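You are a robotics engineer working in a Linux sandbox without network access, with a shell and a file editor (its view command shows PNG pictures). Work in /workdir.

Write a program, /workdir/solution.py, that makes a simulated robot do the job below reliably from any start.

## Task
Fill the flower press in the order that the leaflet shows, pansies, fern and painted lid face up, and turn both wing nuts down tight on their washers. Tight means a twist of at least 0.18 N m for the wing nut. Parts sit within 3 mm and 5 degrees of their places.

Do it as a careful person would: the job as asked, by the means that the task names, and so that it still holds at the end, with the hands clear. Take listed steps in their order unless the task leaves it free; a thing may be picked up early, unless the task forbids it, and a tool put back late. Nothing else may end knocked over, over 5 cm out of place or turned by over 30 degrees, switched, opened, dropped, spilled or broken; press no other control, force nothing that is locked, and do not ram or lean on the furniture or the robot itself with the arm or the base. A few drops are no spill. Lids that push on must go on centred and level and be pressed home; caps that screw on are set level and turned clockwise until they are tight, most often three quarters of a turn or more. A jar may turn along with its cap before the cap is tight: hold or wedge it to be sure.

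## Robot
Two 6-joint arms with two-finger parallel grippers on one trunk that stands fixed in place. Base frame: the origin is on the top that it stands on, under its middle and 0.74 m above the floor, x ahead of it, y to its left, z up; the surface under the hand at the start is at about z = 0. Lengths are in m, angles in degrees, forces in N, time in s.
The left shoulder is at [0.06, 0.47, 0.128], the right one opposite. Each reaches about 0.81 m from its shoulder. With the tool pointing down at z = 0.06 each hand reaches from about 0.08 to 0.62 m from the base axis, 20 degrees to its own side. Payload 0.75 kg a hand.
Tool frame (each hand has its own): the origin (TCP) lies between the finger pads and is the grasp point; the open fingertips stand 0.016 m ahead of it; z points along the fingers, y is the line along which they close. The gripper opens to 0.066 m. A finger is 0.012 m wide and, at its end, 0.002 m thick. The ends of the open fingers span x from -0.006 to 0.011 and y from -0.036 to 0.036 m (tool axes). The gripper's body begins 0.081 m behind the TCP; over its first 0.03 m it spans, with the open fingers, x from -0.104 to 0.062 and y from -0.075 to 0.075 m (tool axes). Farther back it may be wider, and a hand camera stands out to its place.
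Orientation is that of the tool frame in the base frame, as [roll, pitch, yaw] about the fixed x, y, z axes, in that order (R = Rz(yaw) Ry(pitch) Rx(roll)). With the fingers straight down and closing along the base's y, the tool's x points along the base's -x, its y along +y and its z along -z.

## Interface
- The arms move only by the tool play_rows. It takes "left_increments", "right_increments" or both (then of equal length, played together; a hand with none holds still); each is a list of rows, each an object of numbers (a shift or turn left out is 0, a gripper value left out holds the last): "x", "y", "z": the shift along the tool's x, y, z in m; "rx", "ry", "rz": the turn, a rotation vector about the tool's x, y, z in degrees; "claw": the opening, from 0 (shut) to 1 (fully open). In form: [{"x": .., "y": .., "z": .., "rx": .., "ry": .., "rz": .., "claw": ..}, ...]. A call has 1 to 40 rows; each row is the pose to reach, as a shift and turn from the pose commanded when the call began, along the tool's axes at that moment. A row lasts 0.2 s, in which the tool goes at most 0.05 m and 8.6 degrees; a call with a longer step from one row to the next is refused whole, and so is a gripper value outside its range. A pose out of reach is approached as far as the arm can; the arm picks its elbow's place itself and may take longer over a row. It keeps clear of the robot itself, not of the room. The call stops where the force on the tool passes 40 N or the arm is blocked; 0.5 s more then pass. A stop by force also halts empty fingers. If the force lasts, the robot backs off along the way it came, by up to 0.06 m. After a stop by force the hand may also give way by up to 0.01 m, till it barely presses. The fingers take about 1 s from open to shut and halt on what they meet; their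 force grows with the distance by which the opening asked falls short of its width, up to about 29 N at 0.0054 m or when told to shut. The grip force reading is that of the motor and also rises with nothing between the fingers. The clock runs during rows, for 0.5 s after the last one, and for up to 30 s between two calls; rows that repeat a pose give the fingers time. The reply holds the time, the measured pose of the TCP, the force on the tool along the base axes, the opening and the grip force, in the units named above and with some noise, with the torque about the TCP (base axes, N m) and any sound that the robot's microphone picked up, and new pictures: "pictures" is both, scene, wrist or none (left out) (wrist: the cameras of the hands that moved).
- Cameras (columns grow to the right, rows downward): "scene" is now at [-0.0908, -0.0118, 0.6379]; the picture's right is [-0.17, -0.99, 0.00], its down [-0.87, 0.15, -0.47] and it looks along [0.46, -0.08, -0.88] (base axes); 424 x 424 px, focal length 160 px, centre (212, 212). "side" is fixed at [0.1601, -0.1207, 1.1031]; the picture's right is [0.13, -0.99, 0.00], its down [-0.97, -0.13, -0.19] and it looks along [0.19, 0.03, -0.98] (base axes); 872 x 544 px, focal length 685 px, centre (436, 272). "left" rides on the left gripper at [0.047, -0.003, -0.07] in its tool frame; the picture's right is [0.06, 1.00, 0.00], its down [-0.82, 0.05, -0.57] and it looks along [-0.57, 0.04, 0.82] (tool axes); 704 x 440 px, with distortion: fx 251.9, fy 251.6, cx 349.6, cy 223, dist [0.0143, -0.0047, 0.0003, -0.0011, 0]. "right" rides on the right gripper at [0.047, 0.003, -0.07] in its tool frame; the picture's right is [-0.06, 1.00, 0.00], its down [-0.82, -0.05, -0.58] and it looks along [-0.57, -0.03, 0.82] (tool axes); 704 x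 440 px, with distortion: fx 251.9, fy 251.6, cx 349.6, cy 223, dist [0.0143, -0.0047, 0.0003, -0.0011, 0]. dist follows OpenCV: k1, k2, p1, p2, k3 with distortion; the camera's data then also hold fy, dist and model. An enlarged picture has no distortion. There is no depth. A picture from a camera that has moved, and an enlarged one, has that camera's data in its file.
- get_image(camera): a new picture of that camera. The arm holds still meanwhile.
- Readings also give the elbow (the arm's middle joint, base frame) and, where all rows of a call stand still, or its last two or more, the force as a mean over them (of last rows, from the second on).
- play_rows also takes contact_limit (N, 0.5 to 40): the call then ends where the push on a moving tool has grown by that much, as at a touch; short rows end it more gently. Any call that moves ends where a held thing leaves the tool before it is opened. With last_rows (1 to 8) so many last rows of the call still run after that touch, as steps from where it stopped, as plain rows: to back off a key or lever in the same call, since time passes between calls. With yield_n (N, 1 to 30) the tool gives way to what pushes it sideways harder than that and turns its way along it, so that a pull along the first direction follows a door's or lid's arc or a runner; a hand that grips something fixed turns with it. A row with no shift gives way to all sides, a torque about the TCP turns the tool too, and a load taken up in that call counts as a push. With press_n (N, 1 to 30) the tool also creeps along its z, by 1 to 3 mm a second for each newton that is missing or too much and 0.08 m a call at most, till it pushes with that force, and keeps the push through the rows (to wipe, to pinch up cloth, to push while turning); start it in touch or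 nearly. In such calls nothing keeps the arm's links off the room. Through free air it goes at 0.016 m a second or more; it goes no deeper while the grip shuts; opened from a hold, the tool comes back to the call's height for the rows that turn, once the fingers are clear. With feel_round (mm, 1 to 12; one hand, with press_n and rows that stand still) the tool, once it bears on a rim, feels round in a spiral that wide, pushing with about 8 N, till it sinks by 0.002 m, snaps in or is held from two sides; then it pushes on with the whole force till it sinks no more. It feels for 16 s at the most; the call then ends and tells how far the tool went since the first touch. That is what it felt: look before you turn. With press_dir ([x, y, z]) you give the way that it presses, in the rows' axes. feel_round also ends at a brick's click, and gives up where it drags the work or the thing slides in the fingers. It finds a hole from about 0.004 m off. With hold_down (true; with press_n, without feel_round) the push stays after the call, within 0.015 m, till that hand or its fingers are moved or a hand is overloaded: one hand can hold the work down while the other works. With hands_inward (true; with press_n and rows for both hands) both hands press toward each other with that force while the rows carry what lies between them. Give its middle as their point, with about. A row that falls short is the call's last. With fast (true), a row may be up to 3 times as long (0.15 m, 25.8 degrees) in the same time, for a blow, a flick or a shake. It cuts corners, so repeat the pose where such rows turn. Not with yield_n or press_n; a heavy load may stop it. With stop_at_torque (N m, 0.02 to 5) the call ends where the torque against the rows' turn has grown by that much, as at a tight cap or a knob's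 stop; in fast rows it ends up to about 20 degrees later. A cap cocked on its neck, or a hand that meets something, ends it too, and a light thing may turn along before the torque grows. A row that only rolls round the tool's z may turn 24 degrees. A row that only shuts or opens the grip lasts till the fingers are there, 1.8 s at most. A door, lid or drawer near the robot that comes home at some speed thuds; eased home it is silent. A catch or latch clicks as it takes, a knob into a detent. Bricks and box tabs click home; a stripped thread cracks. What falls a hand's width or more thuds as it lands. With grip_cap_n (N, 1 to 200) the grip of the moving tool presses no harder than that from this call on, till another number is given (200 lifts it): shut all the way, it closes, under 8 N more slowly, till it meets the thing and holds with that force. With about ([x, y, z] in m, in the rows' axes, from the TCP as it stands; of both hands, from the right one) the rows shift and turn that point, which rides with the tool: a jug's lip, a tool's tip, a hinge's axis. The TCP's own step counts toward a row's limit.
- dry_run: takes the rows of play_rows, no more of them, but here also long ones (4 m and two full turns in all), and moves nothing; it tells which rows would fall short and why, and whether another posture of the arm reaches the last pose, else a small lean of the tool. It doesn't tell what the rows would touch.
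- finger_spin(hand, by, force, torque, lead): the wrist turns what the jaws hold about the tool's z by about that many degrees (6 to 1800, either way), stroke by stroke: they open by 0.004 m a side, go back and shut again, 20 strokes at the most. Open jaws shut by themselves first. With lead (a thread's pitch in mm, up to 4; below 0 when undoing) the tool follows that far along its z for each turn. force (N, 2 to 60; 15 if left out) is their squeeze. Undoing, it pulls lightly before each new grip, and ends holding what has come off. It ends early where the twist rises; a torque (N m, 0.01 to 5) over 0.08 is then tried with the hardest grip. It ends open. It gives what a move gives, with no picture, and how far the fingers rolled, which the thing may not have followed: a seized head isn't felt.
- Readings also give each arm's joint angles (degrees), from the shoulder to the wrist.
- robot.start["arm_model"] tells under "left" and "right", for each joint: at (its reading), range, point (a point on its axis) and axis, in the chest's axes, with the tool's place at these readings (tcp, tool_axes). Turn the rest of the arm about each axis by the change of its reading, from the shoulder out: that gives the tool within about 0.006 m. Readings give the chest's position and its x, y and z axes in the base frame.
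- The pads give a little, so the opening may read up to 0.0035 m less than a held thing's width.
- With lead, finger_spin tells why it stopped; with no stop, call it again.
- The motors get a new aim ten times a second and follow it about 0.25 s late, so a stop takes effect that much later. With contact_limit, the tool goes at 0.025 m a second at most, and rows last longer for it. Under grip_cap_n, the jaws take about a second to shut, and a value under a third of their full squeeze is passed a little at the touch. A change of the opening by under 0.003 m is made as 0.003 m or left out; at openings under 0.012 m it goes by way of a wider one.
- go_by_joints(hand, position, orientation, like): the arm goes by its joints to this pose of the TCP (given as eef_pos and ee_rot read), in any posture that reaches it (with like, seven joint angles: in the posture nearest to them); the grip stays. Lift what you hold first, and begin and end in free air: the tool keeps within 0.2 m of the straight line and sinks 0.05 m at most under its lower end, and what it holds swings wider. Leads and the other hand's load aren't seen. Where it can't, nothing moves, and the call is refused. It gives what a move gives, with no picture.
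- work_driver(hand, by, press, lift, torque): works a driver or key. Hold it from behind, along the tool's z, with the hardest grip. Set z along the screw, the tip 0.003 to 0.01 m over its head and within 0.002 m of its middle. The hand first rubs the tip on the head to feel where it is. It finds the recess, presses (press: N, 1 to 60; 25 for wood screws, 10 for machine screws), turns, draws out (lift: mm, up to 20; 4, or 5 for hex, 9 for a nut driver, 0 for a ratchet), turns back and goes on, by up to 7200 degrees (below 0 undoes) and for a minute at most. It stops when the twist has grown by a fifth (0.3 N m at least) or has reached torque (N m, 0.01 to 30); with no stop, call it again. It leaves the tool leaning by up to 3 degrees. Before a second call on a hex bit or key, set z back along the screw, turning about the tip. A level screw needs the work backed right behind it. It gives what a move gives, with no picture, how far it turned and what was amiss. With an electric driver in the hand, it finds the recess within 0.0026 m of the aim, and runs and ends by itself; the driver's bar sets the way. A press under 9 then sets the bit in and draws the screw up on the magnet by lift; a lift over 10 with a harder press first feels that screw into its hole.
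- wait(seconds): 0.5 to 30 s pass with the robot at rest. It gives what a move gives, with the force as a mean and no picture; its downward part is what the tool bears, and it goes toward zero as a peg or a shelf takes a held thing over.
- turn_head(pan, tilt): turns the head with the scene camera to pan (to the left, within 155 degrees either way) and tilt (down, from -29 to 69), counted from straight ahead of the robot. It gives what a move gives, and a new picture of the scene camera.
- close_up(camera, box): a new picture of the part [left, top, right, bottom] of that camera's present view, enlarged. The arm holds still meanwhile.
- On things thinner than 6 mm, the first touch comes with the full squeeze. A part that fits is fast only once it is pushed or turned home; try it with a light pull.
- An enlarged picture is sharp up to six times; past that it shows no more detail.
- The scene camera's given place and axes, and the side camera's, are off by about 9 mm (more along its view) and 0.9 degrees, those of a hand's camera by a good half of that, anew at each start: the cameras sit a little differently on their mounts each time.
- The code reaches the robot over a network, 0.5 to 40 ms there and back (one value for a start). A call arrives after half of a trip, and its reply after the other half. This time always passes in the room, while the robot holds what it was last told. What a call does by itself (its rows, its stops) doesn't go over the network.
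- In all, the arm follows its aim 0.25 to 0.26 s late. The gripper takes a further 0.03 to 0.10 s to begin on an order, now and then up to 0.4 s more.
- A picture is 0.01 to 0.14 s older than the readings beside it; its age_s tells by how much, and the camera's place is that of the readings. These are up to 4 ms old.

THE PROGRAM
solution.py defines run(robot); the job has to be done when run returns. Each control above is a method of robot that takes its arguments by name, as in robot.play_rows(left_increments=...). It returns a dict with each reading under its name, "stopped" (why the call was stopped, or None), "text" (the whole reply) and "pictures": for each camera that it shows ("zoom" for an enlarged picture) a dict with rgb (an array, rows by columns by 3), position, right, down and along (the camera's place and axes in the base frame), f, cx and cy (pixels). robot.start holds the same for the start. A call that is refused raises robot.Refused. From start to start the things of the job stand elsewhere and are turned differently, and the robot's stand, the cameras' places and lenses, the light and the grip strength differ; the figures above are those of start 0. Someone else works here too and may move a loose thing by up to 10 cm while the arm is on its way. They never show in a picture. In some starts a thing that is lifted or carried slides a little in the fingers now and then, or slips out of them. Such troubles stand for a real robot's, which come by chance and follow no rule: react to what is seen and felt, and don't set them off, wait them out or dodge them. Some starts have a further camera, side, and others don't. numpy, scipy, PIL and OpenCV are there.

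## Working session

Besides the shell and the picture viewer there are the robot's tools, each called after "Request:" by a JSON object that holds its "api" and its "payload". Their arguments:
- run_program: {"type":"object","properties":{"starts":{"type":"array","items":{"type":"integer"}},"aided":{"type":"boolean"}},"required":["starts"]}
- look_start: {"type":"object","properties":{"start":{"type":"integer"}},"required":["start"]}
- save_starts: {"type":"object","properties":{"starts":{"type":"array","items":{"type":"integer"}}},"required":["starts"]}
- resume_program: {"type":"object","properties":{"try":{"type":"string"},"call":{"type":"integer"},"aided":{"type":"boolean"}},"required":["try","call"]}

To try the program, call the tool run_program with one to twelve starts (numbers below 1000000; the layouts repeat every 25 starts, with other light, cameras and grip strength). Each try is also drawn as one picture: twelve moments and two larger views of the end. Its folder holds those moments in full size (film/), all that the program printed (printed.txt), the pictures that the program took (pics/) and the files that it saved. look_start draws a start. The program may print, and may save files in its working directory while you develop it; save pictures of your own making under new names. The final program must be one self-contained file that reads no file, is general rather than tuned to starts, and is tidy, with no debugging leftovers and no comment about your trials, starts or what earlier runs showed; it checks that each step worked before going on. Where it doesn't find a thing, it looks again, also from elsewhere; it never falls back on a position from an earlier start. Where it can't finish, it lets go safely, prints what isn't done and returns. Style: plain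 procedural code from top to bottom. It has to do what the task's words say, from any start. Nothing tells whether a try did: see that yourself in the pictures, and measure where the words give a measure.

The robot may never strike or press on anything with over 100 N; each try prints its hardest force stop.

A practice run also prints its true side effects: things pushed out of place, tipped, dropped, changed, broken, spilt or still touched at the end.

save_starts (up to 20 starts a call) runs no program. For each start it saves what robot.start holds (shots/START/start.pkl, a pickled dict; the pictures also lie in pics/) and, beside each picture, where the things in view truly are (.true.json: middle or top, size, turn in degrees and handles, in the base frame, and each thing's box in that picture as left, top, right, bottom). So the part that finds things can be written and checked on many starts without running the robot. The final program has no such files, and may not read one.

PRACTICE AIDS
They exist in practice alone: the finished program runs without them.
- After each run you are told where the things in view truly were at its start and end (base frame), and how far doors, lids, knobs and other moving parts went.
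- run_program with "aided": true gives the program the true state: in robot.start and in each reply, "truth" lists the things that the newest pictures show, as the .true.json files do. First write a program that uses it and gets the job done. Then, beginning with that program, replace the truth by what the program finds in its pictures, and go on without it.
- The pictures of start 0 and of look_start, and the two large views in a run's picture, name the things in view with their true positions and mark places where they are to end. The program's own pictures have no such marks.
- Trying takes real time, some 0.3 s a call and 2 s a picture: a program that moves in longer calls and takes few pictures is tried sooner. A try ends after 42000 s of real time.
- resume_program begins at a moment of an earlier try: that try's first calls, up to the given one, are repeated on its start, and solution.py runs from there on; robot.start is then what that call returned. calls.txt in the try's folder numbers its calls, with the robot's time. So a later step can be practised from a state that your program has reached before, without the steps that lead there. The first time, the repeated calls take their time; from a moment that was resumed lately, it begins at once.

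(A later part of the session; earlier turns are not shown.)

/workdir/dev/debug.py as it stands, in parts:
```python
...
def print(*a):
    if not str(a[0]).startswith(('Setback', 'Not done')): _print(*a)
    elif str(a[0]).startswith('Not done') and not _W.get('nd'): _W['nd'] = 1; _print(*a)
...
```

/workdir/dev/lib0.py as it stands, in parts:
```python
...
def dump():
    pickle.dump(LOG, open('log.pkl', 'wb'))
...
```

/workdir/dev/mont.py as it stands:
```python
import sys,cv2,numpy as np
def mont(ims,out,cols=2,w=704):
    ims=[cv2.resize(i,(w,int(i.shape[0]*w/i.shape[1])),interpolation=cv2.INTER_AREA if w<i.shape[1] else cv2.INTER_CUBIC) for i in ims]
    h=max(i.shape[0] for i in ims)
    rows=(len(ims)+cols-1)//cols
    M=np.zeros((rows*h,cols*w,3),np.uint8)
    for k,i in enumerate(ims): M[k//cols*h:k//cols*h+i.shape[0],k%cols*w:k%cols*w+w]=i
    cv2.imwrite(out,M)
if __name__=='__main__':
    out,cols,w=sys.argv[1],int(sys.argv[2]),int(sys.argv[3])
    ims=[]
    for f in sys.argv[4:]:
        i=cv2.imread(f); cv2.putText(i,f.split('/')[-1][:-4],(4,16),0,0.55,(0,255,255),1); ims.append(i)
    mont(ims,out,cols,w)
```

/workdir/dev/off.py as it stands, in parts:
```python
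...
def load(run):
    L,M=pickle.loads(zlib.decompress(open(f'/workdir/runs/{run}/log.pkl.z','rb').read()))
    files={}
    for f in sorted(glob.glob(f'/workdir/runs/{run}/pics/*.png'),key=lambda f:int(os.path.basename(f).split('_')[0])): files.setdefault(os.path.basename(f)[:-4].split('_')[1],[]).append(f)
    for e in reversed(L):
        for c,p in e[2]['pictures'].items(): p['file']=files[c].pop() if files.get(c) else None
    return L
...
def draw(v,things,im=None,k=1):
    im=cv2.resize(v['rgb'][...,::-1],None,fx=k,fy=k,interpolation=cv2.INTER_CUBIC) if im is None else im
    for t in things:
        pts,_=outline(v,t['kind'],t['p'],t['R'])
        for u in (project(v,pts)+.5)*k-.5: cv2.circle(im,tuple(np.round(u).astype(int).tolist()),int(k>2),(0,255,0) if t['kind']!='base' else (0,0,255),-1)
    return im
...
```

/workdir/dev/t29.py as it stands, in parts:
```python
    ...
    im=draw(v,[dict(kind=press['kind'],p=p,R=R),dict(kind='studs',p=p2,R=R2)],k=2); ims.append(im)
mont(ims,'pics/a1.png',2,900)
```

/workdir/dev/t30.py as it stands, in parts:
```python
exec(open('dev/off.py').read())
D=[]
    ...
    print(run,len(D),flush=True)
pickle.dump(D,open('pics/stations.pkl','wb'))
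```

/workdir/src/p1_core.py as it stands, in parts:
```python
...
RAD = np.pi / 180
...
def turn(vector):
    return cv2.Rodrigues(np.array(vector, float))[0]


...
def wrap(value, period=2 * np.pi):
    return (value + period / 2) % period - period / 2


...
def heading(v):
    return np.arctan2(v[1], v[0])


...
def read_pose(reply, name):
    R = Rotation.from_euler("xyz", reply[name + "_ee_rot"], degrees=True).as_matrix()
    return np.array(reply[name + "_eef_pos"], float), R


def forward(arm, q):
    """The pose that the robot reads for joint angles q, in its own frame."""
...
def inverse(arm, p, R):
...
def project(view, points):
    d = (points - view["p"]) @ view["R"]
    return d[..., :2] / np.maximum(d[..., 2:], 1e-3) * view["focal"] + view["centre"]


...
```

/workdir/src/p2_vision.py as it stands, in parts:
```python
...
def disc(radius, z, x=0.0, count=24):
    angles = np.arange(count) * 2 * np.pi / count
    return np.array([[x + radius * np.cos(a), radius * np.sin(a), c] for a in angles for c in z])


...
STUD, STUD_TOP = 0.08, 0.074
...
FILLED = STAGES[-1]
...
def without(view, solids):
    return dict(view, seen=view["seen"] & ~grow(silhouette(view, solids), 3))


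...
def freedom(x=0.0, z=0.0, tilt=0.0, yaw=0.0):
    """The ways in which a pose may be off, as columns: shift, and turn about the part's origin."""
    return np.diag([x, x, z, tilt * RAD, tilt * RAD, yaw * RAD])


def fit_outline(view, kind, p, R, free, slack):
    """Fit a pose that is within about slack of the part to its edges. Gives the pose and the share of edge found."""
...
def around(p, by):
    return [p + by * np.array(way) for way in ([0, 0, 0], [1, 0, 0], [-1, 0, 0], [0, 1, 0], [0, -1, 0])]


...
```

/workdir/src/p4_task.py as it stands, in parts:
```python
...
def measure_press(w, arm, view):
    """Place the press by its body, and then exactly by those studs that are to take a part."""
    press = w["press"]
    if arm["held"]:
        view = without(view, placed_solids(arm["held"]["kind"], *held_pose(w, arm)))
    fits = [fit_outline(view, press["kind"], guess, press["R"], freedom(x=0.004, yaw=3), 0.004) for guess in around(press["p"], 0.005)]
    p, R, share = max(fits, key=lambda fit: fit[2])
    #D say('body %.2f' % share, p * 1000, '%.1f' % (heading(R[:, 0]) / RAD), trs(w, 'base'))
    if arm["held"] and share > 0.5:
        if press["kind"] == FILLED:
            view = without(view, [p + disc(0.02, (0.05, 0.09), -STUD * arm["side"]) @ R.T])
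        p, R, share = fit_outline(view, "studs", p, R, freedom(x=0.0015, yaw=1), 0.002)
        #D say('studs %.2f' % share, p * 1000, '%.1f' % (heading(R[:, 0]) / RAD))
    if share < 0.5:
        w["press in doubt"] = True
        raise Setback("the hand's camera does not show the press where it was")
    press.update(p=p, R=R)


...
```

```bash
cd /workdir; cat > dev/t31.py <<'EOF'
exec(open('dev/off.py').read())
D=pickle.load(open('pics/stations.pkl','rb'))
def getv(d):
    v=pickle.loads(zlib.decompress(d['v'])); v['colours']={k:c.astype(np.float32)/255 for k,c in v['colours'].items()}
    v['smooth']=cv2.GaussianBlur(v['rgb'].astype(np.float32),(0,0),0.6); return v
if __name__=='__main__':
  ims=[]
  for d in D:
    v=getv(d); tp,ty=d['truth']; press=d['press']
    fits=[fit_outline(v,press['kind'],g,press['R'],freedom(x=0.004,yaw=3),0.004) for g in around(press['p'],0.005)]
    p,R,share=max(fits,key=lambda f:f[2])
    if press['kind']==FILLED: v=without(v,[p+disc(0.02,(0.05,0.09),-STUD*d['side'])@R.T])
    p1,R1,s1=fit_outline(v,'studs',p,R,freedom(x=0.0015,yaw=1),0.002)
    F=[fit_outline(v,'studs',p+R@[a,b,0],R,freedom(x=0.0015,yaw=1),0.0015) for a in np.arange(-0.004,0.0041,0.002) for b in (-0.002,0,0.002)]
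    p2,R2,s2=max(F,key=lambda f:f[2])
    f=lambda p,R:'%5.1f %5.1f %5.1f'%(*((p-tp)[:2]*1000),wrap(heading(R[:,0])-ty,np.pi)/RAD)
    print(d['run'][1:3]+d['run'][9:],'%4d %-7s'%(d['i'],d['kind']),'body %.2f'%share,f(p,R),'| %.2f'%s1,f(p1,R1),'| %.2f'%s2,f(p2,R2))
    im=draw(v,[dict(kind='studs',p=p2,R=R2)],k=2)
    c=(project(v,p2+R2@[STUD*d['side'],0,0.066])*2).astype(int); c=np.clip(c,60,[1408-60,880-60])
    im=im[c[1]-60:c[1]+60,c[0]-60:c[0]+60].copy(); cv2.putText(im,'%s %d %.2f'%(d['run'][9:],d['i'],s2),(2,10),0,0.35,(0,255,255),1); ims.append(im)
  mont(ims,'pics/a1.png',14,130)
EOF
time python3 dev/t31.py
```

```text
274  131 card    body 0.91   0.8  -0.2  -0.2 | 0.88   0.6  -0.0  -0.5 | 0.88   0.6  -0.0  -0.5
274  167 pansies body 0.91  -0.0  -0.1  -0.2 | 0.88   0.3  -0.4   0.1 | 0.88   0.3  -0.4   0.1
274  209 felt    body 0.90   0.2   0.3  -0.4 | 0.86   0.2  -0.3   0.1 | 0.86   0.2  -0.3   0.1
274  248 card    body 0.96   0.9   0.8  -0.0 | 0.92   0.4   0.2  -0.3 | 0.92   0.4   0.2  -0.3
274  283 fern    body 0.97   0.3  -0.7  -0.2 | 0.88   0.3   0.1  -0.6 | 0.88   0.3   0.1  -0.6
274  325 felt    body 0.98   0.1  -0.1  -0.6 | 0.81   0.2  -0.0  -0.6 | 0.81   0.2  -0.0  -0.6
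274  363 card    body 0.84   1.0   0.2  -0.6 | 0.87   0.6   0.4  -0.0 | 0.87   0.6   0.4  -0.0
274  398 lid     body 0.88  -0.2   0.4  -0.2 | 0.84   0.3   0.2   0.2 | 0.84   0.3   0.2   0.2
274  442 washer  body 1.00   1.5  -0.5  -0.2 | 1.00   0.9   0.6   0.2 | 1.00   0.9   0.6   0.2
274  486 washer  body 0.95   1.2  -1.5  -0.1 | 0.89   0.7  -0.7  -0.4 | 0.89   0.7  -0.7  -0.4
274  527 nut     body 0.99   1.8  -0.9  -0.3 | 0.31   1.7  -0.8  -0.3 | 0.78   1.2   1.4   0.0
274  578 nut     body 0.98   1.7  -1.0  -0.3 | 0.33   1.6  -0.9  -0.3 | 0.83   1.3   1.2  -0.0
274  618 nut     body 0.99   1.8  -1.1  -0.2 | 0.27   1.8  -1.2  -0.2 | 0.84   1.3   1.2   0.1
274  674 nut     body 0.98   1.7  -1.1  -0.3 | 0.31   1.7  -1.0  -0.2 | 0.82   1.2   1.2   0.1
274  710 nut     body 0.99   1.8  -1.1  -0.3 | 0.49   1.8  -0.7  -0.3 | 0.77   0.0   1.0  -0.4
274  859 nut     body 0.92   0.9  -0.2   0.0 | 0.80   0.6  -1.1  -0.2 | 0.82   0.6  -1.3  -0.2
274  869 nut     body 0.89   0.5  -0.9  -0.5 | 0.65   0.3  -1.0  -0.6 | 0.65   0.3  -1.0  -0.6
274  906 nut     body 0.87   0.5   0.2  -0.4 | 0.61   0.2  -0.2  -0.6 | 0.74  -0.8  -1.4   0.0
279  334 card    body 0.81   0.2  -0.4  -0.6 | 0.74  -0.4  -0.1  -0.3 | 0.79   0.4   0.2  -0.3
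279  347 card    body 0.82   0.0  -0.4  -0.4 | 0.92  -0.1   0.1  -0.4 | 0.95   0.3   0.2  -0.2
279  390 pansies body 0.85   0.5   0.7   0.6 | 0.94  -0.3   0.5   0.6 | 0.95  -0.2   0.4   0.6
279  430 felt    body 0.91   0.7   0.6  -0.7 | 0.95  -0.0  -0.1  -0.5 | 0.96   0.2  -0.4  -0.4
279  470 card    body 0.79  -1.6  -0.4  -0.4 | 0.78  -0.6  -0.2  -0.5 | 0.86  -0.5  -0.1  -0.5
279  505 card    body 0.85  -1.7  -0.4  -0.5 | 0.86  -0.5  -0.2  -0.5 | 0.86  -0.3  -0.1  -0.5
279  522 card    body 0.71  -1.6  -4.0   0.4 | 0.43  -1.5  -4.0   0.3 | 0.94  -0.4   0.2   0.4
279  535 card    body 0.90   1.1  -0.0  -0.4 | 0.94   0.3   0.5  -0.3 | 0.94   0.3   0.5  -0.3
279  569 card    body 0.83   0.9   0.9  -0.4 | 0.84   0.1   0.6  -0.3 | 0.85  -0.1   0.6  -0.3
279  607 fern    body 0.91  -1.4  -1.5  -0.2 | 0.50  -1.1  -1.6   0.2 | 0.85  -0.1  -0.1  -0.2
279  643 fern    body 0.80  -1.6  -0.3  -0.3 | 0.80  -0.4  -0.3  -0.2 | 0.80  -0.4  -0.3  -0.2
279  678 fern    body 0.92  -1.6  -0.4  -0.3 | 0.79  -0.2  -0.1  -0.2 | 0.80  -0.1  -0.0  -0.2
279  713 fern    body 0.85  -1.4  -0.4  -0.2 | 0.85  -0.1  -0.2  -0.2 | 0.86  -0.0  -0.2  -0.2
280  223 card    body 0.90   0.1  -0.1  -0.1 | 0.73   0.3   0.1  -0.0 | 0.73   0.3   0.1  -0.0
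280  262 pansies body 0.94   0.0  -0.2  -0.1 | 0.90   0.0  -0.2   0.1 | 0.90   0.0  -0.2   0.1
280  299 felt    body 0.93   0.5   0.5   0.2 | 0.91   0.1  -0.2   0.1 | 0.91   0.1  -0.2   0.1
280  333 card    body 0.88   0.1  -0.3   0.6 | 0.78   0.5   0.1  -0.0 | 0.79   0.5   0.1  -0.0
280  369 fern    body 0.89   0.8  -0.1   0.1 | 0.75   0.5  -0.1  -0.1 | 0.76   0.6  -0.1  -0.1
280  408 felt    body 0.97   0.3  -1.2   0.3 | 0.65   0.6  -0.2  -0.2 | 0.66   0.7  -0.2  -0.2
280  446 card    body 0.84  -0.2  -0.5  -0.7 | 0.87   0.2  -0.3  -0.4 | 0.87   0.2  -0.3  -0.4
280  484 lid     body 0.85   1.3  -1.0  -0.4 | 0.82   0.1  -0.9  -0.3 | 0.85  -0.2  -0.9  -0.2
280  519 washer  body 0.99   0.5   0.0  -0.5 | 0.82   0.2  -0.6  -0.4 | 0.85  -0.7  -0.5  -1.1
280  567 washer  body 0.98   0.1  -0.2   0.2 | 0.63   0.1  -0.4   0.2 | 0.73  -1.2  -0.0  -0.3
280  606 washer  body 0.89   0.1  -1.6   0.4 | 0.97  -0.1  -1.0   0.2 | 1.00  -1.0  -1.0   0.9
280  641 nut     body 0.91   0.1  -1.6   0.2 | 0.83   0.2  -0.7   0.1 | 0.85   0.1  -0.2   0.1
280  797 nut     body 0.88  -0.5   0.5  -0.5 | 0.87   0.2  -0.3  -0.0 | 0.87   0.2  -0.3  -0.0
281  277 card    body 0.93   0.9  -1.2   0.2 | 0.68   0.7  -0.6   0.1 | 0.71   0.8  -0.5   0.1
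281  318 pansies body 0.91  -0.4   0.7   0.1 | 0.86   0.4   0.5   0.3 | 0.89   0.6   0.5   0.2
281  332 pansies body 0.94  -0.4   0.7   0.1 | 0.86   0.5   0.6   0.2 | 0.86   0.5   0.6   0.2
281  370 felt    body 0.92  -0.2   1.0  -0.0 | 0.59  -0.2   1.4   0.4 | 0.94  -0.5  -0.3  -0.0
281  382 felt    body 0.93  -0.1   0.9  -0.0 | 0.59  -0.9   1.9   0.0 | 0.94   0.2  -0.9   0.2
281  398 felt    body 0.96  -0.0  -0.1   0.0 | 0.92  -0.6   0.0  -0.1 | 0.92  -0.6   0.0  -0.1
281  436 card    body 0.86   0.4  -2.6   0.0 | 0.80   0.1  -0.3   0.0 | 0.89  -0.5  -0.3  -0.3
281  477 fern    body 0.96  -0.4  -1.8   0.0 | 0.90  -0.1   0.4  -0.1 | 0.93  -0.1   0.4  -0.1
281  520 felt    body 0.87   0.3  -0.7  -0.2 | 0.87   0.2   0.2  -0.1 | 0.87   0.2   0.2  -0.1
281  554 card    body 0.91  -0.7  -0.2  -0.2 | 0.87   0.3  -0.3   0.0 | 0.88   0.4  -0.3  -0.1
281  591 lid     body 0.93   1.5   0.4  -0.1 | 0.90   0.5   0.5  -0.0 | 0.90   0.5   0.5  -0.0
281  634 washer  body 0.92  -0.5   0.6  -0.1 | 0.82  -0.0   0.6  -0.4 | 0.82  -0.0   0.6  -0.4
281  677 washer  body 0.89  -0.8   0.5  -0.1 | 0.90  -0.3   0.6   0.3 | 0.93   0.6   0.6  -0.4
282  153 card    body 0.93   0.5   0.4  -0.1 | 0.90   0.5   0.7  -0.4 | 0.90   0.5   0.7  -0.4
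282  196 pansies body 0.93   0.3  -0.1  -0.2 | 0.83   0.4   0.2   0.0 | 0.84   0.5   0.2   0.0
282  238 felt    body 0.96   0.3  -0.4  -0.4 | 0.78   0.1  -0.2  -0.1 | 0.83   0.7  -0.6   0.1
282  278 card    body 0.95  -0.8  -1.1  -0.6 | 0.95   0.1   0.7  -0.5 | 0.96   0.6   0.9  -0.4
282  319 fern    body 0.96   0.6   1.6  -0.8 | 0.88   0.3   0.9  -0.4 | 0.88   0.3   0.8  -0.4
282  359 felt    body 0.98  -1.1   0.1  -0.3 | 0.95  -0.2   0.4  -0.4 | 0.98   0.6   0.7  -0.4
282  397 card    body 0.87   0.7  -0.6  -0.2 | 0.87   0.6  -0.1   0.0 | 0.88   0.5   0.0   0.0
282  409 card    body 0.88   0.3  -1.2  -0.3 | 0.94   0.3  -0.6  -0.0 | 0.94   0.3  -0.6  -0.0
282  449 lid     body 0.85   1.6  -1.3  -0.2 | 0.85   0.7  -0.9   0.0 | 0.85   0.5  -0.8   0.1
282  490 washer  body 0.99   0.2  -1.6  -0.3 | 0.92   0.3  -0.0  -0.3 | 0.92   0.3  -0.0  -0.3
282  538 washer  body 0.96   0.2  -0.7  -0.4 | 0.86  -0.3  -0.4  -0.7 | 0.92  -1.2  -0.4  -0.1
282  575 nut     body 0.98   0.8  -0.9  -0.1 | 0.91   0.4  -0.3   0.2 | 0.93   0.3   0.4   0.2
282  720 nut     body 0.95   0.9   1.6   0.3 | 0.86   0.7   0.7   0.2 | 0.93   0.6   0.1   0.1
283  282 card    body 0.93   0.6  -1.7   0.1 | 0.82   0.6  -0.7   0.2 | 0.91   0.7  -0.9   0.2
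283  294 card    body 0.89   0.5  -0.5   0.0 | 0.76   0.5   0.0   0.0 | 0.83   0.6   0.0   0.0
283  330 pansies body 0.93  -0.5   0.3   0.1 | 0.92   0.2   0.1   0.1 | 0.94   0.5  -0.0   0.1
283  363 felt    body 0.85  -0.5   0.3   0.1 | 0.98   0.2   0.5   0.0 | 0.99   0.8   0.2   0.1
283  398 card    body 0.96   0.8  -0.3  -0.3 | 0.86   0.6  -0.5  -0.0 | 0.86   0.8  -0.3  -0.0
283  439 fern    body 0.94   0.2  -0.7   0.2 | 0.78   0.8  -0.5  -0.0 | 0.79   0.9  -0.4  -0.0
285  157 card    body 0.93   0.1  -0.3   0.4 | 0.71   0.1  -0.0   0.4 | 0.71   0.1  -0.0   0.4
285  198 pansies body 0.88  -0.9  -0.2   0.4 | 0.92  -0.5  -0.3   0.6 | 0.92  -0.4  -0.3   0.6
285  234 felt    body 0.89  -0.5   0.2   0.9 | 0.66  -0.7   0.8   0.6 | 0.76  -1.1  -0.1   0.2
285  269 card    body 0.96   0.9   0.6   0.5 | 0.80   0.1  -0.2   0.5 | 0.97  -0.1  -0.2   0.4
285  311 fern    body 0.92  -1.4   0.8   0.4 | 0.90  -0.4   0.5   0.2 | 0.90  -0.4   0.5   0.2
285  351 felt    body 0.95   0.4  -0.1   0.7 | 0.86   0.2   0.3   0.3 | 0.86   0.2   0.3   0.3
285  389 card    body 0.97   0.5  -0.4   0.3 | 0.88  -0.4   0.1   0.6 | 0.88  -0.4   0.1   0.6
285  424 lid     body 0.97  -0.1  -0.1   0.2 | 0.85  -0.7   0.1   0.5 | 0.85  -0.7   0.1   0.5
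285  466 washer  body 0.98  -0.7  -0.6   0.5 | 0.78  -0.5   0.4   0.3 | 0.81  -1.4   0.4  -0.3
285  503 washer  body 0.93  -1.1  -0.1   0.8 | 0.94  -1.1   0.2   0.8 | 0.94  -1.1   0.2   0.8
285  540 nut     body 0.96  -1.4  -1.1   0.3 | 0.70  -1.5  -0.9   0.4 | 0.90   0.1   0.8   0.6
285  690 nut     body 0.94  -1.0   0.7   0.0 | 0.87  -0.7  -0.3   0.2 | 0.89   0.2  -0.3  -0.5
289  159 card    body 0.80  -0.1  -0.4  -0.2 | 0.83  -0.3   0.3  -0.3 | 0.84   0.2   0.3   0.1
289  199 pansies body 0.94   0.4   0.2  -0.0 | 0.92  -0.1   0.1   0.0 | 0.95   0.1   0.0   0.0
289  213 pansies body 0.88   0.5   0.1  -0.1 | 0.94  -0.1  -0.0   0.1 | 0.94  -0.1  -0.0   0.1
289  247 felt    body 0.93  -0.8   2.2  -0.2 | 0.56  -1.3   2.0  -0.5 | 1.00  -0.0  -0.1  -0.1
289  263 felt    body 0.91  -0.9  -0.1  -0.1 | 1.00  -0.3   0.1   0.0 | 1.00  -0.3   0.1   0.0
289  339 card    body 0.82  -0.5  -3.6  -0.3 | 0.52  -0.4  -3.7  -0.2 | 0.88   0.2  -0.2   0.2
289  350 card    body 0.80   1.3   0.6   0.1 | 0.91   0.5   0.2   0.2 | 0.94   0.6   0.2   0.1
289  359 card    body 0.79   1.6   0.3   0.1 | 0.77   0.6   0.1   0.2 | 0.77   0.6   0.1   0.2
289  396 fern    body 0.90  -1.2  -3.3   0.0 | 0.53  -1.6  -2.8   0.7 | 0.86   0.2  -0.3   0.3
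289  407 fern    body 0.89  -1.0  -2.0  -0.0 | 0.50  -1.2  -1.4   0.5 | 0.91   0.4   0.9   0.2
289  447 fern    body 0.89  -1.4  -1.6   0.0 | 0.53  -1.0  -0.6   0.3 | 0.83  -0.2   0.6   0.1
289  488 felt    body 0.88   0.7  -3.0   0.1 | 0.48   0.0  -2.7  -0.3 | 0.68  -0.9   0.0   0.1
289  500 felt    body 0.88   0.9  -2.0   0.0 | 0.52   0.5  -2.1  -0.5 | 0.87  -0.4   0.2   0.1
289  511 felt    body 0.88   1.3  -2.2   0.1 | 0.38   0.8  -2.0  -0.5 | 0.86  -0.1   0.0   0.1
289  544 felt    body 0.88   0.6  -2.8   0.1 | 0.48   0.3  -2.6  -0.4 | 0.84  -0.7  -0.3   0.1
289  578 felt    body 0.85   0.7  -3.2   0.2 | 0.53   0.1  -2.8  -0.3 | 0.75   0.1   0.2   0.3
289  587 felt    body 0.84   1.1  -3.3   0.1 | 0.46   0.4  -2.7  -0.3 | 0.80  -0.3  -0.0   0.1
289  622 felt    body 0.87   0.8  -2.9   0.2 | 0.48   0.3  -2.7  -0.4 | 0.79  -0.6  -0.3   0.1
289  657 felt    body 0.88   0.9  -3.4   0.2 | 0.47   0.4  -2.9  -0.3 | 0.75  -0.6  -0.4   0.1
289  690 felt    body 0.83   0.8  -3.2   0.2 | 0.52   0.3  -2.9  -0.3 | 0.72   0.2  -0.6   0.1
289  699 felt    body 0.91   1.2  -2.4   0.1 | 0.48   0.8  -2.4  -0.5 | 0.70  -0.3  -0.1   0.0
289  733 felt    body 0.85   0.8  -3.4   0.3 | 0.52   0.2  -3.0  -0.3 | 0.84  -0.6  -0.4   0.2
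289  743 felt    body 0.87   0.4  -2.8  -0.2 | 0.53   0.2  -2.9  -0.8 | 0.79  -0.1   0.2  -0.2
289  784 card    body 0.92  -0.5   0.5  -0.2 | 0.91   0.1   0.4   0.3 | 0.96   0.4   0.1   0.3
289  824 lid     body 0.90   1.4   0.8   0.3 | 0.92   0.4   0.6   0.4 | 0.93   0.5   0.3   0.4
289  865 washer  body 0.91  -0.4  -0.6   0.0 | 0.82  -0.0   0.5  -0.2 | 0.86   0.9   0.8   0.5
289  903 washer  body 0.89  -0.6   0.1   0.3 | 0.86  -0.3   0.3   0.5 | 0.94  -1.2   0.2   1.2
289  942 nut     body 0.98  -0.0  -1.0   0.1 | 0.79   0.2  -0.2  -0.0 | 0.83   1.3  -0.2   0.6
289 1088 nut     body 0.92  -1.2   0.9  -0.4 | 0.35  -1.3   0.6  -0.4 | 0.75   0.3  -0.7  -0.7
289 1121 nut     body 0.95  -1.1   1.0  -0.4 | 0.30  -1.2   0.6  -0.5 | 0.79   0.4  -0.5  -0.7
real	0m42.857s
user	0m43.001s
sys	0m0.256s
```

View /workdir/pics/a1.png

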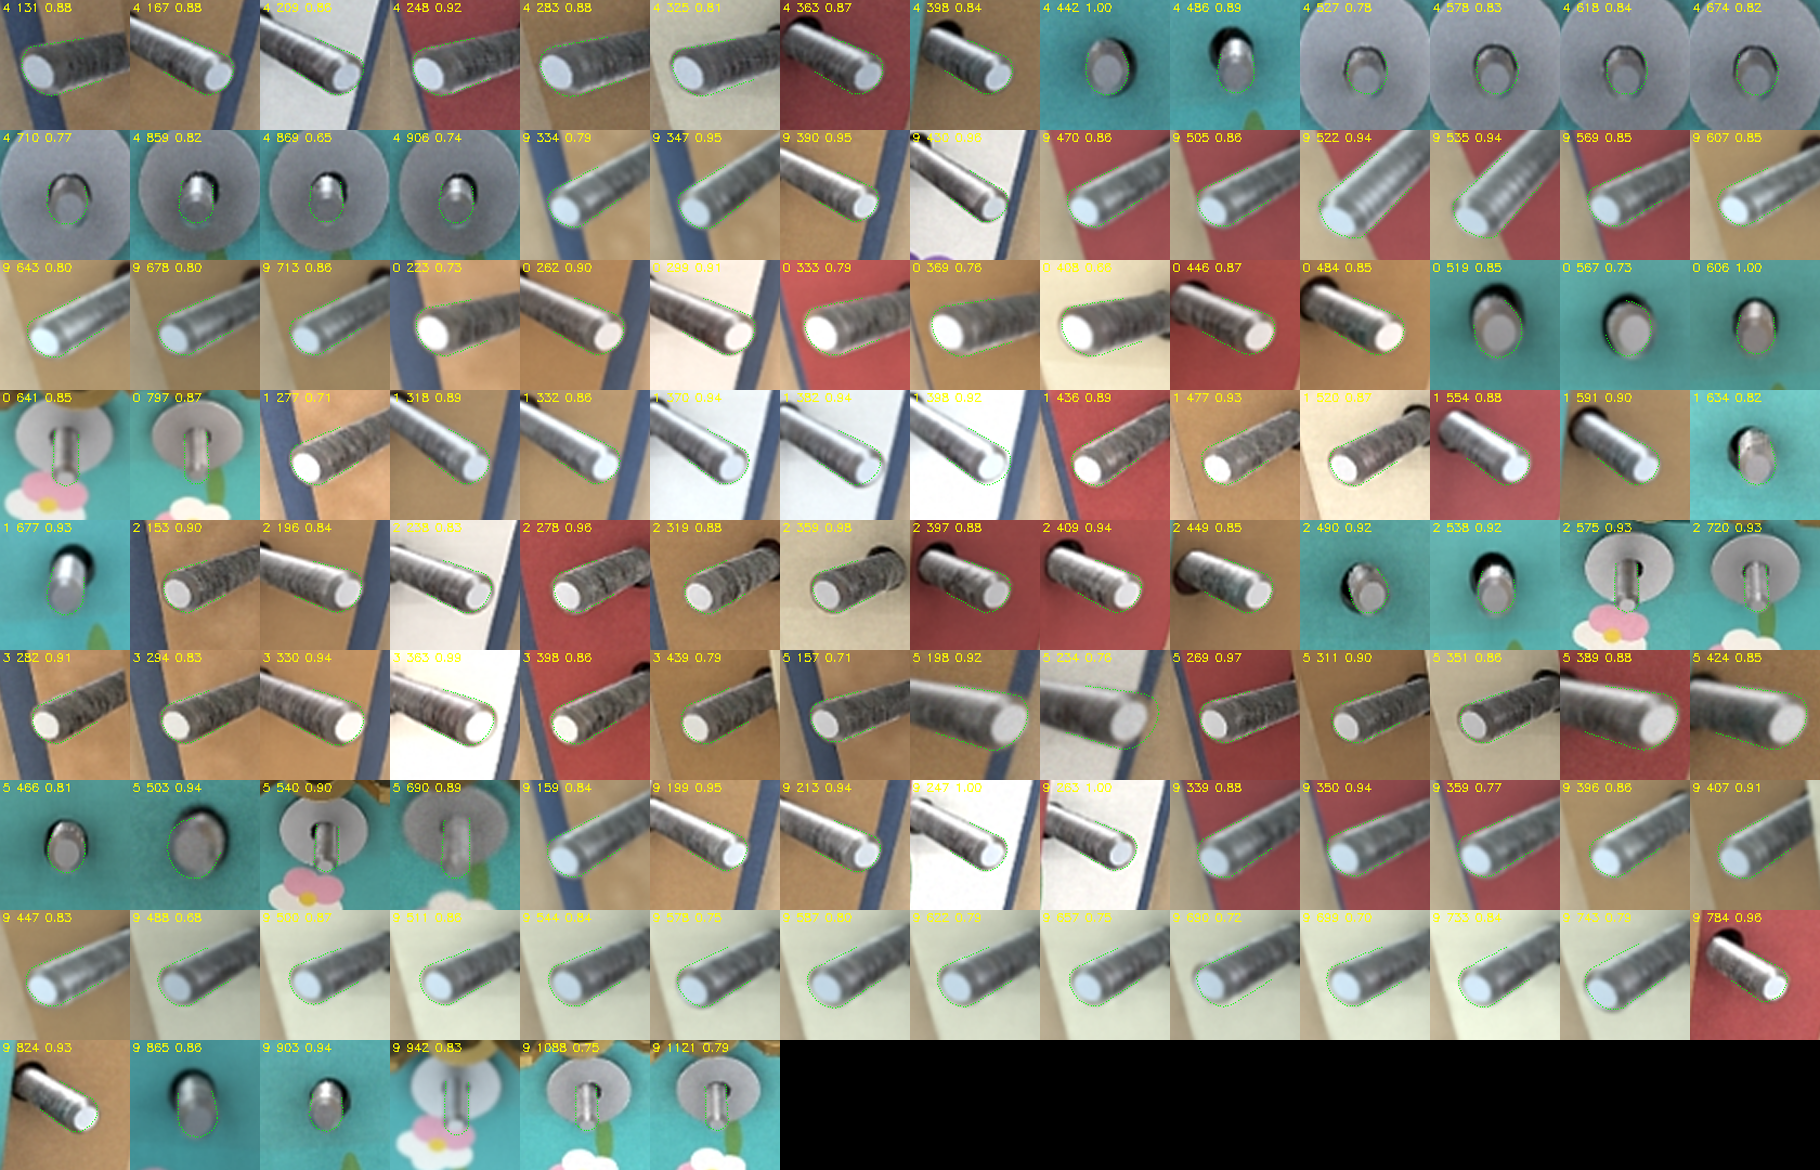

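```bash
cd /workdir; cat > dev/t32.py <<'EOF'
exec(open('dev/off.py').read())
import matplotlib; 
EOF
cat > dev/t32.py <<'EOF'
exec(open('dev/off.py').read())
np.set_printoptions(precision=2,suppress=True,linewidth=200)
R_=[]
for run in ['028_start0','028_start1','028_start2','028_start5','028_start9']:
    L=load(run); arms={n:None for n in('left','right')}
    for i,e in enumerate(L):
        r=e[2]
        if e[4] and r['pictures']:
            for a in e[4]['arms']: arms[a['name']]=copy.deepcopy(a)
            continue
        if 'time_s' not in r: continue
        for n,arm in arms.items():
            if arm is None: continue
            rows=e[1].get(n+'_increments'); a0=arm['aim'].copy(); q0=arm['q'].copy()
            if rows:
                p0,R0=forward(arm,arm['aim']); x=rows[-1]
                arm['aim']=inverse(arm,p0+R0@[x.get(k,0) for k in 'xyz'],R0@turn(np.array([x.get(k,0) for k in ('rx','ry','rz')])*RAD))
            arm['q']=inverse(arm,*read_pose(r,n))
            if r['stopped']: arms[n]=None; continue
            mine=bool(rows) or (e[0]=='wait' and L[i+1][1].get('camera')==n)
            if mine: R_.append((run,i,n,e[3],(a0-q0)/RAD,(arm['aim']-a0)/RAD,(arm['q']-q0)/RAD,(arm['aim']-arm['q'])/RAD,len(rows or []),r[n+'_eef_pos'][2],q0/RAD))
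pickle.dump(R_,open('pics/moves.pkl','wb'))
def tab(title,sel,j,bins):
    print(title,'joint',j+1)
    X=np.array([(r[4][j],r[6][j]) for r in R_ if sel(r) and abs(r[5][j])<0.02])
    for a,b in zip(bins,bins[1:]):
        s=X[(X[:,0]>=a)&(X[:,0]<b),1]
        if len(s)>2: print('  %.1f..%.1f n=%d'%(a,b,len(s)),np.percentile(s,[5,25,50,75,95]))
for j,bins in((1,np.arange(-3,1,0.4)),(2,np.arange(-1.2,0.7,0.3))):
    tab('wait',lambda r:r[3][0]=='look',j,bins)
    tab('wrist step',lambda r:r[3][2:4]==['step_joints','settle'],j,bins)
    tab('fingers',lambda r:r[3][1]=='set_fingers',j,bins)
EOF
python3 dev/t32.py
```

```text
wait joint 2
  -3.0..-2.6 n=12 [-0.1  -0.05 -0.04 -0.02  0.02]
  -2.6..-2.2 n=44 [-0.08 -0.04 -0.03 -0.02  0.  ]
  -2.2..-1.8 n=22 [-0.04 -0.03 -0.03 -0.02  0.01]
  -1.8..-1.4 n=15 [-0.1  -0.04 -0.01 -0.    0.01]
  -1.0..-0.6 n=9 [-0.01  0.    0.03  0.05  0.06]
  -0.6..-0.2 n=137 [-0.03 -0.01  0.    0.04  0.06]
  -0.2..0.2 n=191 [-0.03 -0.01  0.01  0.04  0.08]
  0.2..0.6 n=37 [-0.05 -0.01  0.01  0.05  0.15]
wrist step joint 2
  -3.0..-2.6 n=6 [-0.32 -0.19 -0.09 -0.08 -0.01]
  -2.6..-2.2 n=65 [-0.2  -0.09 -0.05 -0.03  0.02]
  -2.2..-1.8 n=37 [-0.23 -0.06 -0.04 -0.01  0.02]
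  -1.8..-1.4 n=7 [-0.07 -0.06 -0.04 -0.01  0.02]
  -1.0..-0.6 n=7 [-0.03 -0.02 -0.02  0.01  0.04]
  -0.6..-0.2 n=104 [-0.02  0.    0.02  0.06  0.14]
  -0.2..0.2 n=68 [-0.    0.03  0.07  0.17  0.27]
  0.2..0.6 n=3 [0.23 0.23 0.23 0.29 0.34]
fingers joint 2
  -3.0..-2.6 n=8 [-0.2  -0.16 -0.09 -0.06 -0.01]
  -2.6..-2.2 n=22 [-0.23 -0.07 -0.05 -0.03 -0.02]
  -2.2..-1.8 n=22 [-0.27 -0.11 -0.05 -0.03 -0.  ]
  -1.8..-1.4 n=30 [-0.14 -0.09 -0.04 -0.01  0.03]
  -1.4..-1.0 n=14 [-0.19 -0.09 -0.03 -0.01  0.01]
  -1.0..-0.6 n=139 [-0.11 -0.03 -0.    0.02  0.05]
  -0.6..-0.2 n=222 [-0.07 -0.01  0.    0.03  0.1 ]
  -0.2..0.2 n=162 [-0.04  0.    0.04  0.1   0.29]
  0.2..0.6 n=16 [0.01 0.08 0.12 0.14 0.37]
wait joint 3
  -1.2..-0.9 n=34 [-0.17 -0.09 -0.06 -0.02  0.02]
  -0.9..-0.6 n=57 [-0.13 -0.09 -0.05 -0.01  0.05]
  -0.6..-0.3 n=67 [-0.1  -0.05 -0.02  0.04  0.06]
  -0.3..0.0 n=151 [-0.05 -0.01  0.04  0.06  0.09]
  0.0..0.3 n=125 [-0.04  0.01  0.05  0.08  0.11]
  0.3..0.6 n=25 [-0.01  0.01  0.05  0.09  0.1 ]
wrist step joint 3
  -1.2..-0.9 n=13 [-0.43 -0.3  -0.22 -0.16 -0.04]
  -0.9..-0.6 n=71 [-0.27 -0.12 -0.06 -0.02  0.05]
  -0.6..-0.3 n=62 [-0.11 -0.05 -0.01  0.02  0.06]
  -0.3..0.0 n=85 [-0.06 -0.01  0.04  0.07  0.24]
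  0.0..0.3 n=54 [0.   0.03 0.1  0.2  0.35]
  0.3..0.6 n=12 [0.05 0.11 0.22 0.32 0.41]
fingers joint 3
  -1.2..-0.9 n=20 [-0.43 -0.29 -0.1  -0.05  0.05]
  -0.9..-0.6 n=90 [-0.44 -0.28 -0.12 -0.05  0.02]
  -0.6..-0.3 n=184 [-0.13 -0.05 -0.02  0.    0.06]
  -0.3..0.0 n=186 [-0.07 -0.01  0.    0.04  0.11]
  0.0..0.3 n=124 [-0.07 -0.    0.05  0.16  0.33]
  0.3..0.6 n=24 [-0.03  0.05  0.15  0.18  0.32]
```

```bash
cd /workdir; cat > dev/t33.py <<'EOF'
import pickle,numpy as np
np.set_printoptions(precision=2,suppress=True,linewidth=200)
R=pickle.load(open('pics/moves.pkl','rb'))
# free moves with rest
M=[r for r in R if r[3][1:3]==['drive','step_joints'] and ('settle' in r[3][:5] or 'travel' in r[3][:5] and 'rise' not in r[3][:5] or r[3][4] in('bring_over','take')) and 'lower' not in r[3][:5] and r[8]<20]
for j in range(6):
    print('joint',j+1)
    for name,lo,hi in (('tiny',0.06,0.3),('small',0.3,2),('big',2,400)):
        for s in (-1,1):
            x=np.array([r[7][j] for r in M if lo<s*r[6][j]<hi])
            print('  ',name,s,len(x),np.percentile(x,[5,25,50,75,95]) if len(x) else '')
    x=np.array([r[7][j] for r in M if abs(r[6][j])<0.04 and abs(r[5][j])>0.03]); print('   stuck',len(x),np.percentile(x,[2,5,25,50,75,95,98]))
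for j in (0,1,2,3,4,5):
    for run in sorted({r[0] for r in M}):
        print(j+1,run[-1],[ '%s %.2f+-%.2f'%(n[0],np.mean(x),np.std(x)) for n in('left','right') for s in(-1,1) for x in [[r[7][j] for r in M if r[0]==run and r[2]==n and s*r[6][j]>0.1]]])
EOF
python3 dev/t33.py
```

```text
joint 1
   tiny -1 168 [-0.24 -0.14 -0.09 -0.03  0.07]
   tiny 1 174 [-0.09  0.01  0.07  0.13  0.22]
   small -1 70 [-0.31 -0.19 -0.1  -0.01  0.15]
   small 1 79 [-0.09  0.02  0.12  0.21  0.37]
   big -1 111 [-0.3  -0.17 -0.1  -0.04  0.12]
   big 1 106 [-0.09  0.04  0.12  0.21  0.32]
   stuck 67 [-0.29 -0.26 -0.2   0.08  0.18  0.27  0.29]
joint 2
   tiny -1 92 [-2.63 -2.44 -2.28 -2.14 -1.78]
   tiny 1 136 [-0.61 -0.38 -0.24 -0.14  0.05]
   small -1 73 [-2.72 -2.42 -2.28 -1.95 -1.47]
   small 1 227 [-0.58 -0.35 -0.23 -0.07  0.12]
   big -1 67 [-2.83 -2.45 -2.14 -1.88 -1.05]
   big 1 251 [-0.46 -0.24 -0.09  0.04  0.29]
   stuck 50 [-2.87 -2.77 -2.43 -2.12 -0.17  0.07  0.1 ]
joint 3
   tiny -1 108 [-0.99 -0.76 -0.63 -0.47 -0.06]
   tiny 1 128 [-0.59 -0.22 -0.05  0.09  0.3 ]
   small -1 102 [-1.15 -0.83 -0.65 -0.49 -0.21]
   small 1 235 [-0.48 -0.19 -0.01  0.13  0.42]
   big -1 75 [-1.33 -1.02 -0.8  -0.62 -0.39]
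   big 1 283 [-0.81 -0.29 -0.04  0.1   0.31]
   stuck 26 [-1.04 -0.94 -0.81  0.04  0.21  0.41  0.57]
joint 4
   tiny -1 266 [-0.22 -0.13 -0.05  0.03  0.13]
   tiny 1 221 [-0.12 -0.    0.07  0.16  0.29]
   small -1 124 [-0.37 -0.13 -0.03  0.07  0.14]
   small 1 130 [-0.13 -0.04  0.06  0.18  0.37]
   big -1 24 [-0.42 -0.26 -0.14 -0.02  0.39]
   big 1 37 [-0.42  0.03  0.12  0.23  0.34]
   stuck 142 [-0.33 -0.29 -0.18  0.09  0.22  0.31  0.44]
joint 5
   tiny -1 92 [-0.46 -0.28 -0.13 -0.02  0.32]
   tiny 1 112 [-0.32  0.01  0.17  0.3   0.44]
   small -1 273 [-0.49 -0.27 -0.14  0.    0.22]
   small 1 131 [-0.2  -0.07  0.05  0.21  0.37]
   big -1 326 [-0.51 -0.27 -0.15  0.    0.21]
   big 1 39 [-0.1   0.09  0.22  0.47  0.67]
   stuck 71 [-0.51 -0.48 -0.32  0.12  0.35  0.52  0.55]
joint 6
   tiny -1 156 [-0.39 -0.25 -0.13  0.    0.34]
   tiny 1 158 [-0.38 -0.01  0.11  0.2   0.37]
   small -1 137 [-0.39 -0.17 -0.04  0.08  0.24]
   small 1 173 [-0.24 -0.1   0.02  0.18  0.45]
   big -1 138 [-0.54 -0.33 -0.15 -0.04  0.22]
   big 1 136 [-0.21  0.05  0.2   0.3   0.51]
   stuck 116 [-0.46 -0.44 -0.31 -0.06  0.26  0.46  0.53]
1 0 ['l -0.08+-0.08', 'l 0.09+-0.09', 'r -0.08+-0.13', 'r 0.10+-0.12']
1 1 ['l -0.10+-0.13', 'l 0.03+-0.10', 'r -0.08+-0.14', 'r 0.08+-0.18']
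1 2 ['l -0.12+-0.09', 'l 0.15+-0.11', 'r -0.19+-0.10', 'r 0.14+-0.11']
1 5 ['l -0.08+-0.07', 'l 0.07+-0.06', 'r -0.07+-0.10', 'r 0.13+-0.11']
1 9 ['l -0.10+-0.14', 'l 0.06+-0.11', 'r 0.00+-0.19', 'r 0.06+-0.13']
2 0 ['l -2.49+-0.22', 'l -0.17+-0.19', 'r -1.95+-0.41', 'r -0.10+-0.20']
2 1 ['l -2.34+-0.51', 'l -0.26+-0.25', 'r -1.99+-0.78', 'r -0.09+-0.26']
2 2 ['l -2.04+-0.24', 'l -0.24+-0.15', 'r -2.24+-0.42', 'r -0.09+-0.20']
2 5 ['l -2.31+-0.19', 'l -0.14+-0.16', 'r -2.16+-0.37', 'r -0.14+-0.17']
2 9 ['l -2.15+-0.28', 'l -0.26+-0.35', 'r -2.00+-0.47', 'r -0.20+-0.24']
3 0 ['l -0.80+-0.51', 'l -0.15+-0.28', 'r -0.69+-0.21', 'r -0.07+-0.27']
3 1 ['l -0.84+-0.31', 'l 0.04+-0.37', 'r -0.64+-0.34', 'r -0.17+-0.42']
3 2 ['l -0.59+-0.23', 'l -0.07+-0.30', 'r -0.84+-0.26', 'r -0.06+-0.32']
3 5 ['l -0.76+-0.19', 'l -0.06+-0.23', 'r -0.78+-0.25', 'r -0.04+-0.29']
3 9 ['l -0.55+-0.30', 'l -0.08+-0.30', 'r -0.66+-0.32', 'r -0.07+-0.27']
4 0 ['l -0.12+-0.12', 'l 0.04+-0.10', 'r 0.01+-0.16', 'r 0.09+-0.13']
4 1 ['l -0.10+-0.13', 'l 0.05+-0.16', 'r -0.07+-0.16', 'r 0.09+-0.13']
4 2 ['l -0.05+-0.09', 'l 0.03+-0.11', 'r 0.03+-0.10', 'r 0.16+-0.12']
4 5 ['l -0.08+-0.11', 'l 0.03+-0.11', 'r -0.07+-0.19', 'r 0.11+-0.19']
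4 9 ['l -0.08+-0.12', 'l 0.04+-0.10', 'r 0.03+-0.10', 'r 0.11+-0.25']
5 0 ['l -0.11+-0.23', 'l 0.22+-0.34', 'r -0.14+-0.20', 'r 0.16+-0.22']
5 1 ['l -0.05+-0.26', 'l 0.17+-0.20', 'r -0.12+-0.28', 'r 0.16+-0.21']
5 2 ['l -0.20+-0.16', 'l 0.09+-0.18', 'r -0.13+-0.25', 'r 0.14+-0.21']
5 5 ['l -0.09+-0.17', 'l 0.05+-0.18', 'r -0.18+-0.19', 'r 0.22+-0.16']
5 9 ['l -0.14+-0.21', 'l -0.00+-0.20', 'r -0.16+-0.22', 'r 0.10+-0.24']
6 0 ['l -0.08+-0.18', 'l 0.05+-0.18', 'r -0.11+-0.21', 'r 0.09+-0.24']
6 1 ['l -0.09+-0.27', 'l 0.16+-0.18', 'r -0.11+-0.21', 'r 0.10+-0.28']
6 2 ['l -0.07+-0.21', 'l 0.13+-0.15', 'r -0.14+-0.15', 'r 0.07+-0.18']
6 5 ['l -0.02+-0.17', 'l 0.13+-0.16', 'r -0.07+-0.27', 'r 0.09+-0.25']
6 9 ['l -0.13+-0.20', 'l 0.09+-0.24', 'r -0.08+-0.35', 'r 0.13+-0.21']
```

```bash
cd /workdir; cat > dev/t34.py <<'EOF'
import pickle,numpy as np
np.set_printoptions(precision=2,suppress=True,linewidth=200)
R=pickle.load(open('pics/moves.pkl','rb'))
M=[r for r in R if r[3][1:3]==['drive','step_joints'] and ('settle' in r[3][:5] or 'travel' in r[3][:5] and 'rise' not in r[3][:5] or r[3][4] in('bring_over','take')) and 'lower' not in r[3][:5] and r[8]<20]
for j in range(6):
    mean={s:np.mean([r[7][j] for r in M if s*r[6][j]>0.08]) for s in(-1,1)}
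    out=[]
    for lo,hi in((0.08,0.5),(0.5,3),(3,100)):
      for same in (1,-1):
        P=[(a[7][j]-mean[np.sign(a[6][j])],b[7][j]-mean[np.sign(b[6][j])]) for a,b in zip(M,M[1:]) if a[0]==b[0] and a[2]==b[2] and b[1]-a[1]==1 and abs(a[6][j])>0.08 and lo<abs(b[6][j])<hi and np.sign(a[6][j]*b[6][j])==same]
        if len(P)>8:
            P=np.array(P); k=np.polyfit(P[:,0],P[:,1],1)[0]; out.append('%s%.1f n%d k%.2f sd %.2f>%.2f'%('same' if same>0 else 'opp',hi,len(P),k,P[:,1].std(),(P[:,1]-k*P[:,0]).std()))
    print(j+1,' | '.join(out))
# periodic in angle?
for j in range(6):
  for run,n in(('028_start9','left'),('028_start1','right'),('028_start0','left')):
    mean={s:np.mean([r[7][j] for r in M if s*r[6][j]>0.08]) for s in(-1,1)}
    X=np.array([(r[10][j]+r[6][j],r[7][j]-mean[np.sign(r[6][j])],np.sign(r[6][j])) for r in M if r[0]==run and r[2]==n and abs(r[6][j])>0.08])
    f=np.arange(0.005,3,0.001); A=abs(np.exp(2j*np.pi*np.outer(f,X[:,0]))@(X[:,1]-X[:,1].mean()))/len(X)*2; B=abs(np.exp(2j*np.pi*np.outer(f,X[:,0]))@((X[:,1]-X[:,1].mean())*X[:,2]))/len(X)*2
    print(j+1,run[-1],n,len(X),'sd %.2f'%X[:,1].std(),'offset period %.2f amp %.2f'%(1/f[A.argmax()],A.max()),'width period %.2f amp %.2f'%(1/f[B.argmax()],B.max()))
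EOF
python3 dev/t34.py
```

```text
1 same0.5 n67 k0.25 sd 0.11>0.10 | opp0.5 n32 k-0.19 sd 0.11>0.11
2 same0.5 n84 k0.64 sd 0.22>0.15 | opp0.5 n26 k0.25 sd 0.23>0.18 | same3.0 n31 k0.55 sd 0.22>0.16 | opp3.0 n18 k0.02 sd 0.26>0.26
3 same0.5 n89 k0.53 sd 0.24>0.20 | opp0.5 n40 k0.34 sd 0.36>0.32 | same3.0 n29 k0.01 sd 0.27>0.27 | opp3.0 n49 k0.36 sd 0.27>0.24 | same100.0 n12 k-0.41 sd 0.23>0.20 | opp100.0 n10 k0.17 sd 0.25>0.24
4 same0.5 n57 k0.23 sd 0.15>0.14 | opp0.5 n115 k0.12 sd 0.13>0.13 | same3.0 n16 k0.31 sd 0.23>0.21 | opp3.0 n15 k-0.27 sd 0.21>0.20
5 same0.5 n79 k0.06 sd 0.27>0.27 | opp0.5 n88 k0.20 sd 0.21>0.20 | same3.0 n30 k0.17 sd 0.20>0.19 | opp3.0 n66 k0.03 sd 0.24>0.24 | same100.0 n15 k0.16 sd 0.26>0.26 | opp100.0 n17 k0.23 sd 0.18>0.18
6 same0.5 n96 k0.17 sd 0.22>0.22 | opp0.5 n90 k0.13 sd 0.18>0.18 | same3.0 n16 k-0.10 sd 0.22>0.21 | opp3.0 n29 k-0.40 sd 0.27>0.25
1 9 left 98 sd 0.12 offset period 0.74 amp 0.06 width period 0.76 amp 0.08
1 1 right 70 sd 0.16 offset period 5.99 amp 0.12 width period 0.88 amp 0.10
1 0 left 48 sd 0.08 offset period 0.62 amp 0.05 width period 0.39 amp 0.05
2 9 left 125 sd 0.34 offset period 55.56 amp 0.29 width period 45.45 amp 0.25
2 1 right 79 sd 0.45 offset period 76.92 amp 0.38 width period 0.63 amp 0.25
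2 0 left 66 sd 0.24 offset period 0.86 amp 0.18 width period 200.00 amp 0.23
3 9 left 143 sd 0.31 offset period 1.65 amp 0.12 width period 38.46 amp 0.12
3 1 right 89 sd 0.40 offset period 3.97 amp 0.26 width period 0.48 amp 0.22
3 0 left 70 sd 0.36 offset period 1.08 amp 0.23 width period 0.76 amp 0.22
4 9 left 115 sd 0.12 offset period 0.40 amp 0.06 width period 0.34 amp 0.04
4 1 right 75 sd 0.16 offset period 2.03 amp 0.11 width period 0.80 amp 0.10
4 0 left 53 sd 0.11 offset period 0.86 amp 0.07 width period 0.69 amp 0.09
5 9 left 153 sd 0.21 offset period 0.55 amp 0.09 width period 2.69 amp 0.10
5 1 right 96 sd 0.25 offset period 0.81 amp 0.13 width period 1.59 amp 0.11
5 0 left 73 sd 0.26 offset period 0.38 amp 0.17 width period 0.34 amp 0.16
6 9 left 127 sd 0.23 offset period 0.87 amp 0.12 width period 90.91 amp 0.10
6 1 right 92 sd 0.25 offset period 0.79 amp 0.14 width period 13.33 amp 0.15
6 0 left 63 sd 0.19 offset period 1.32 amp 0.15 width period 1.76 amp 0.13
```

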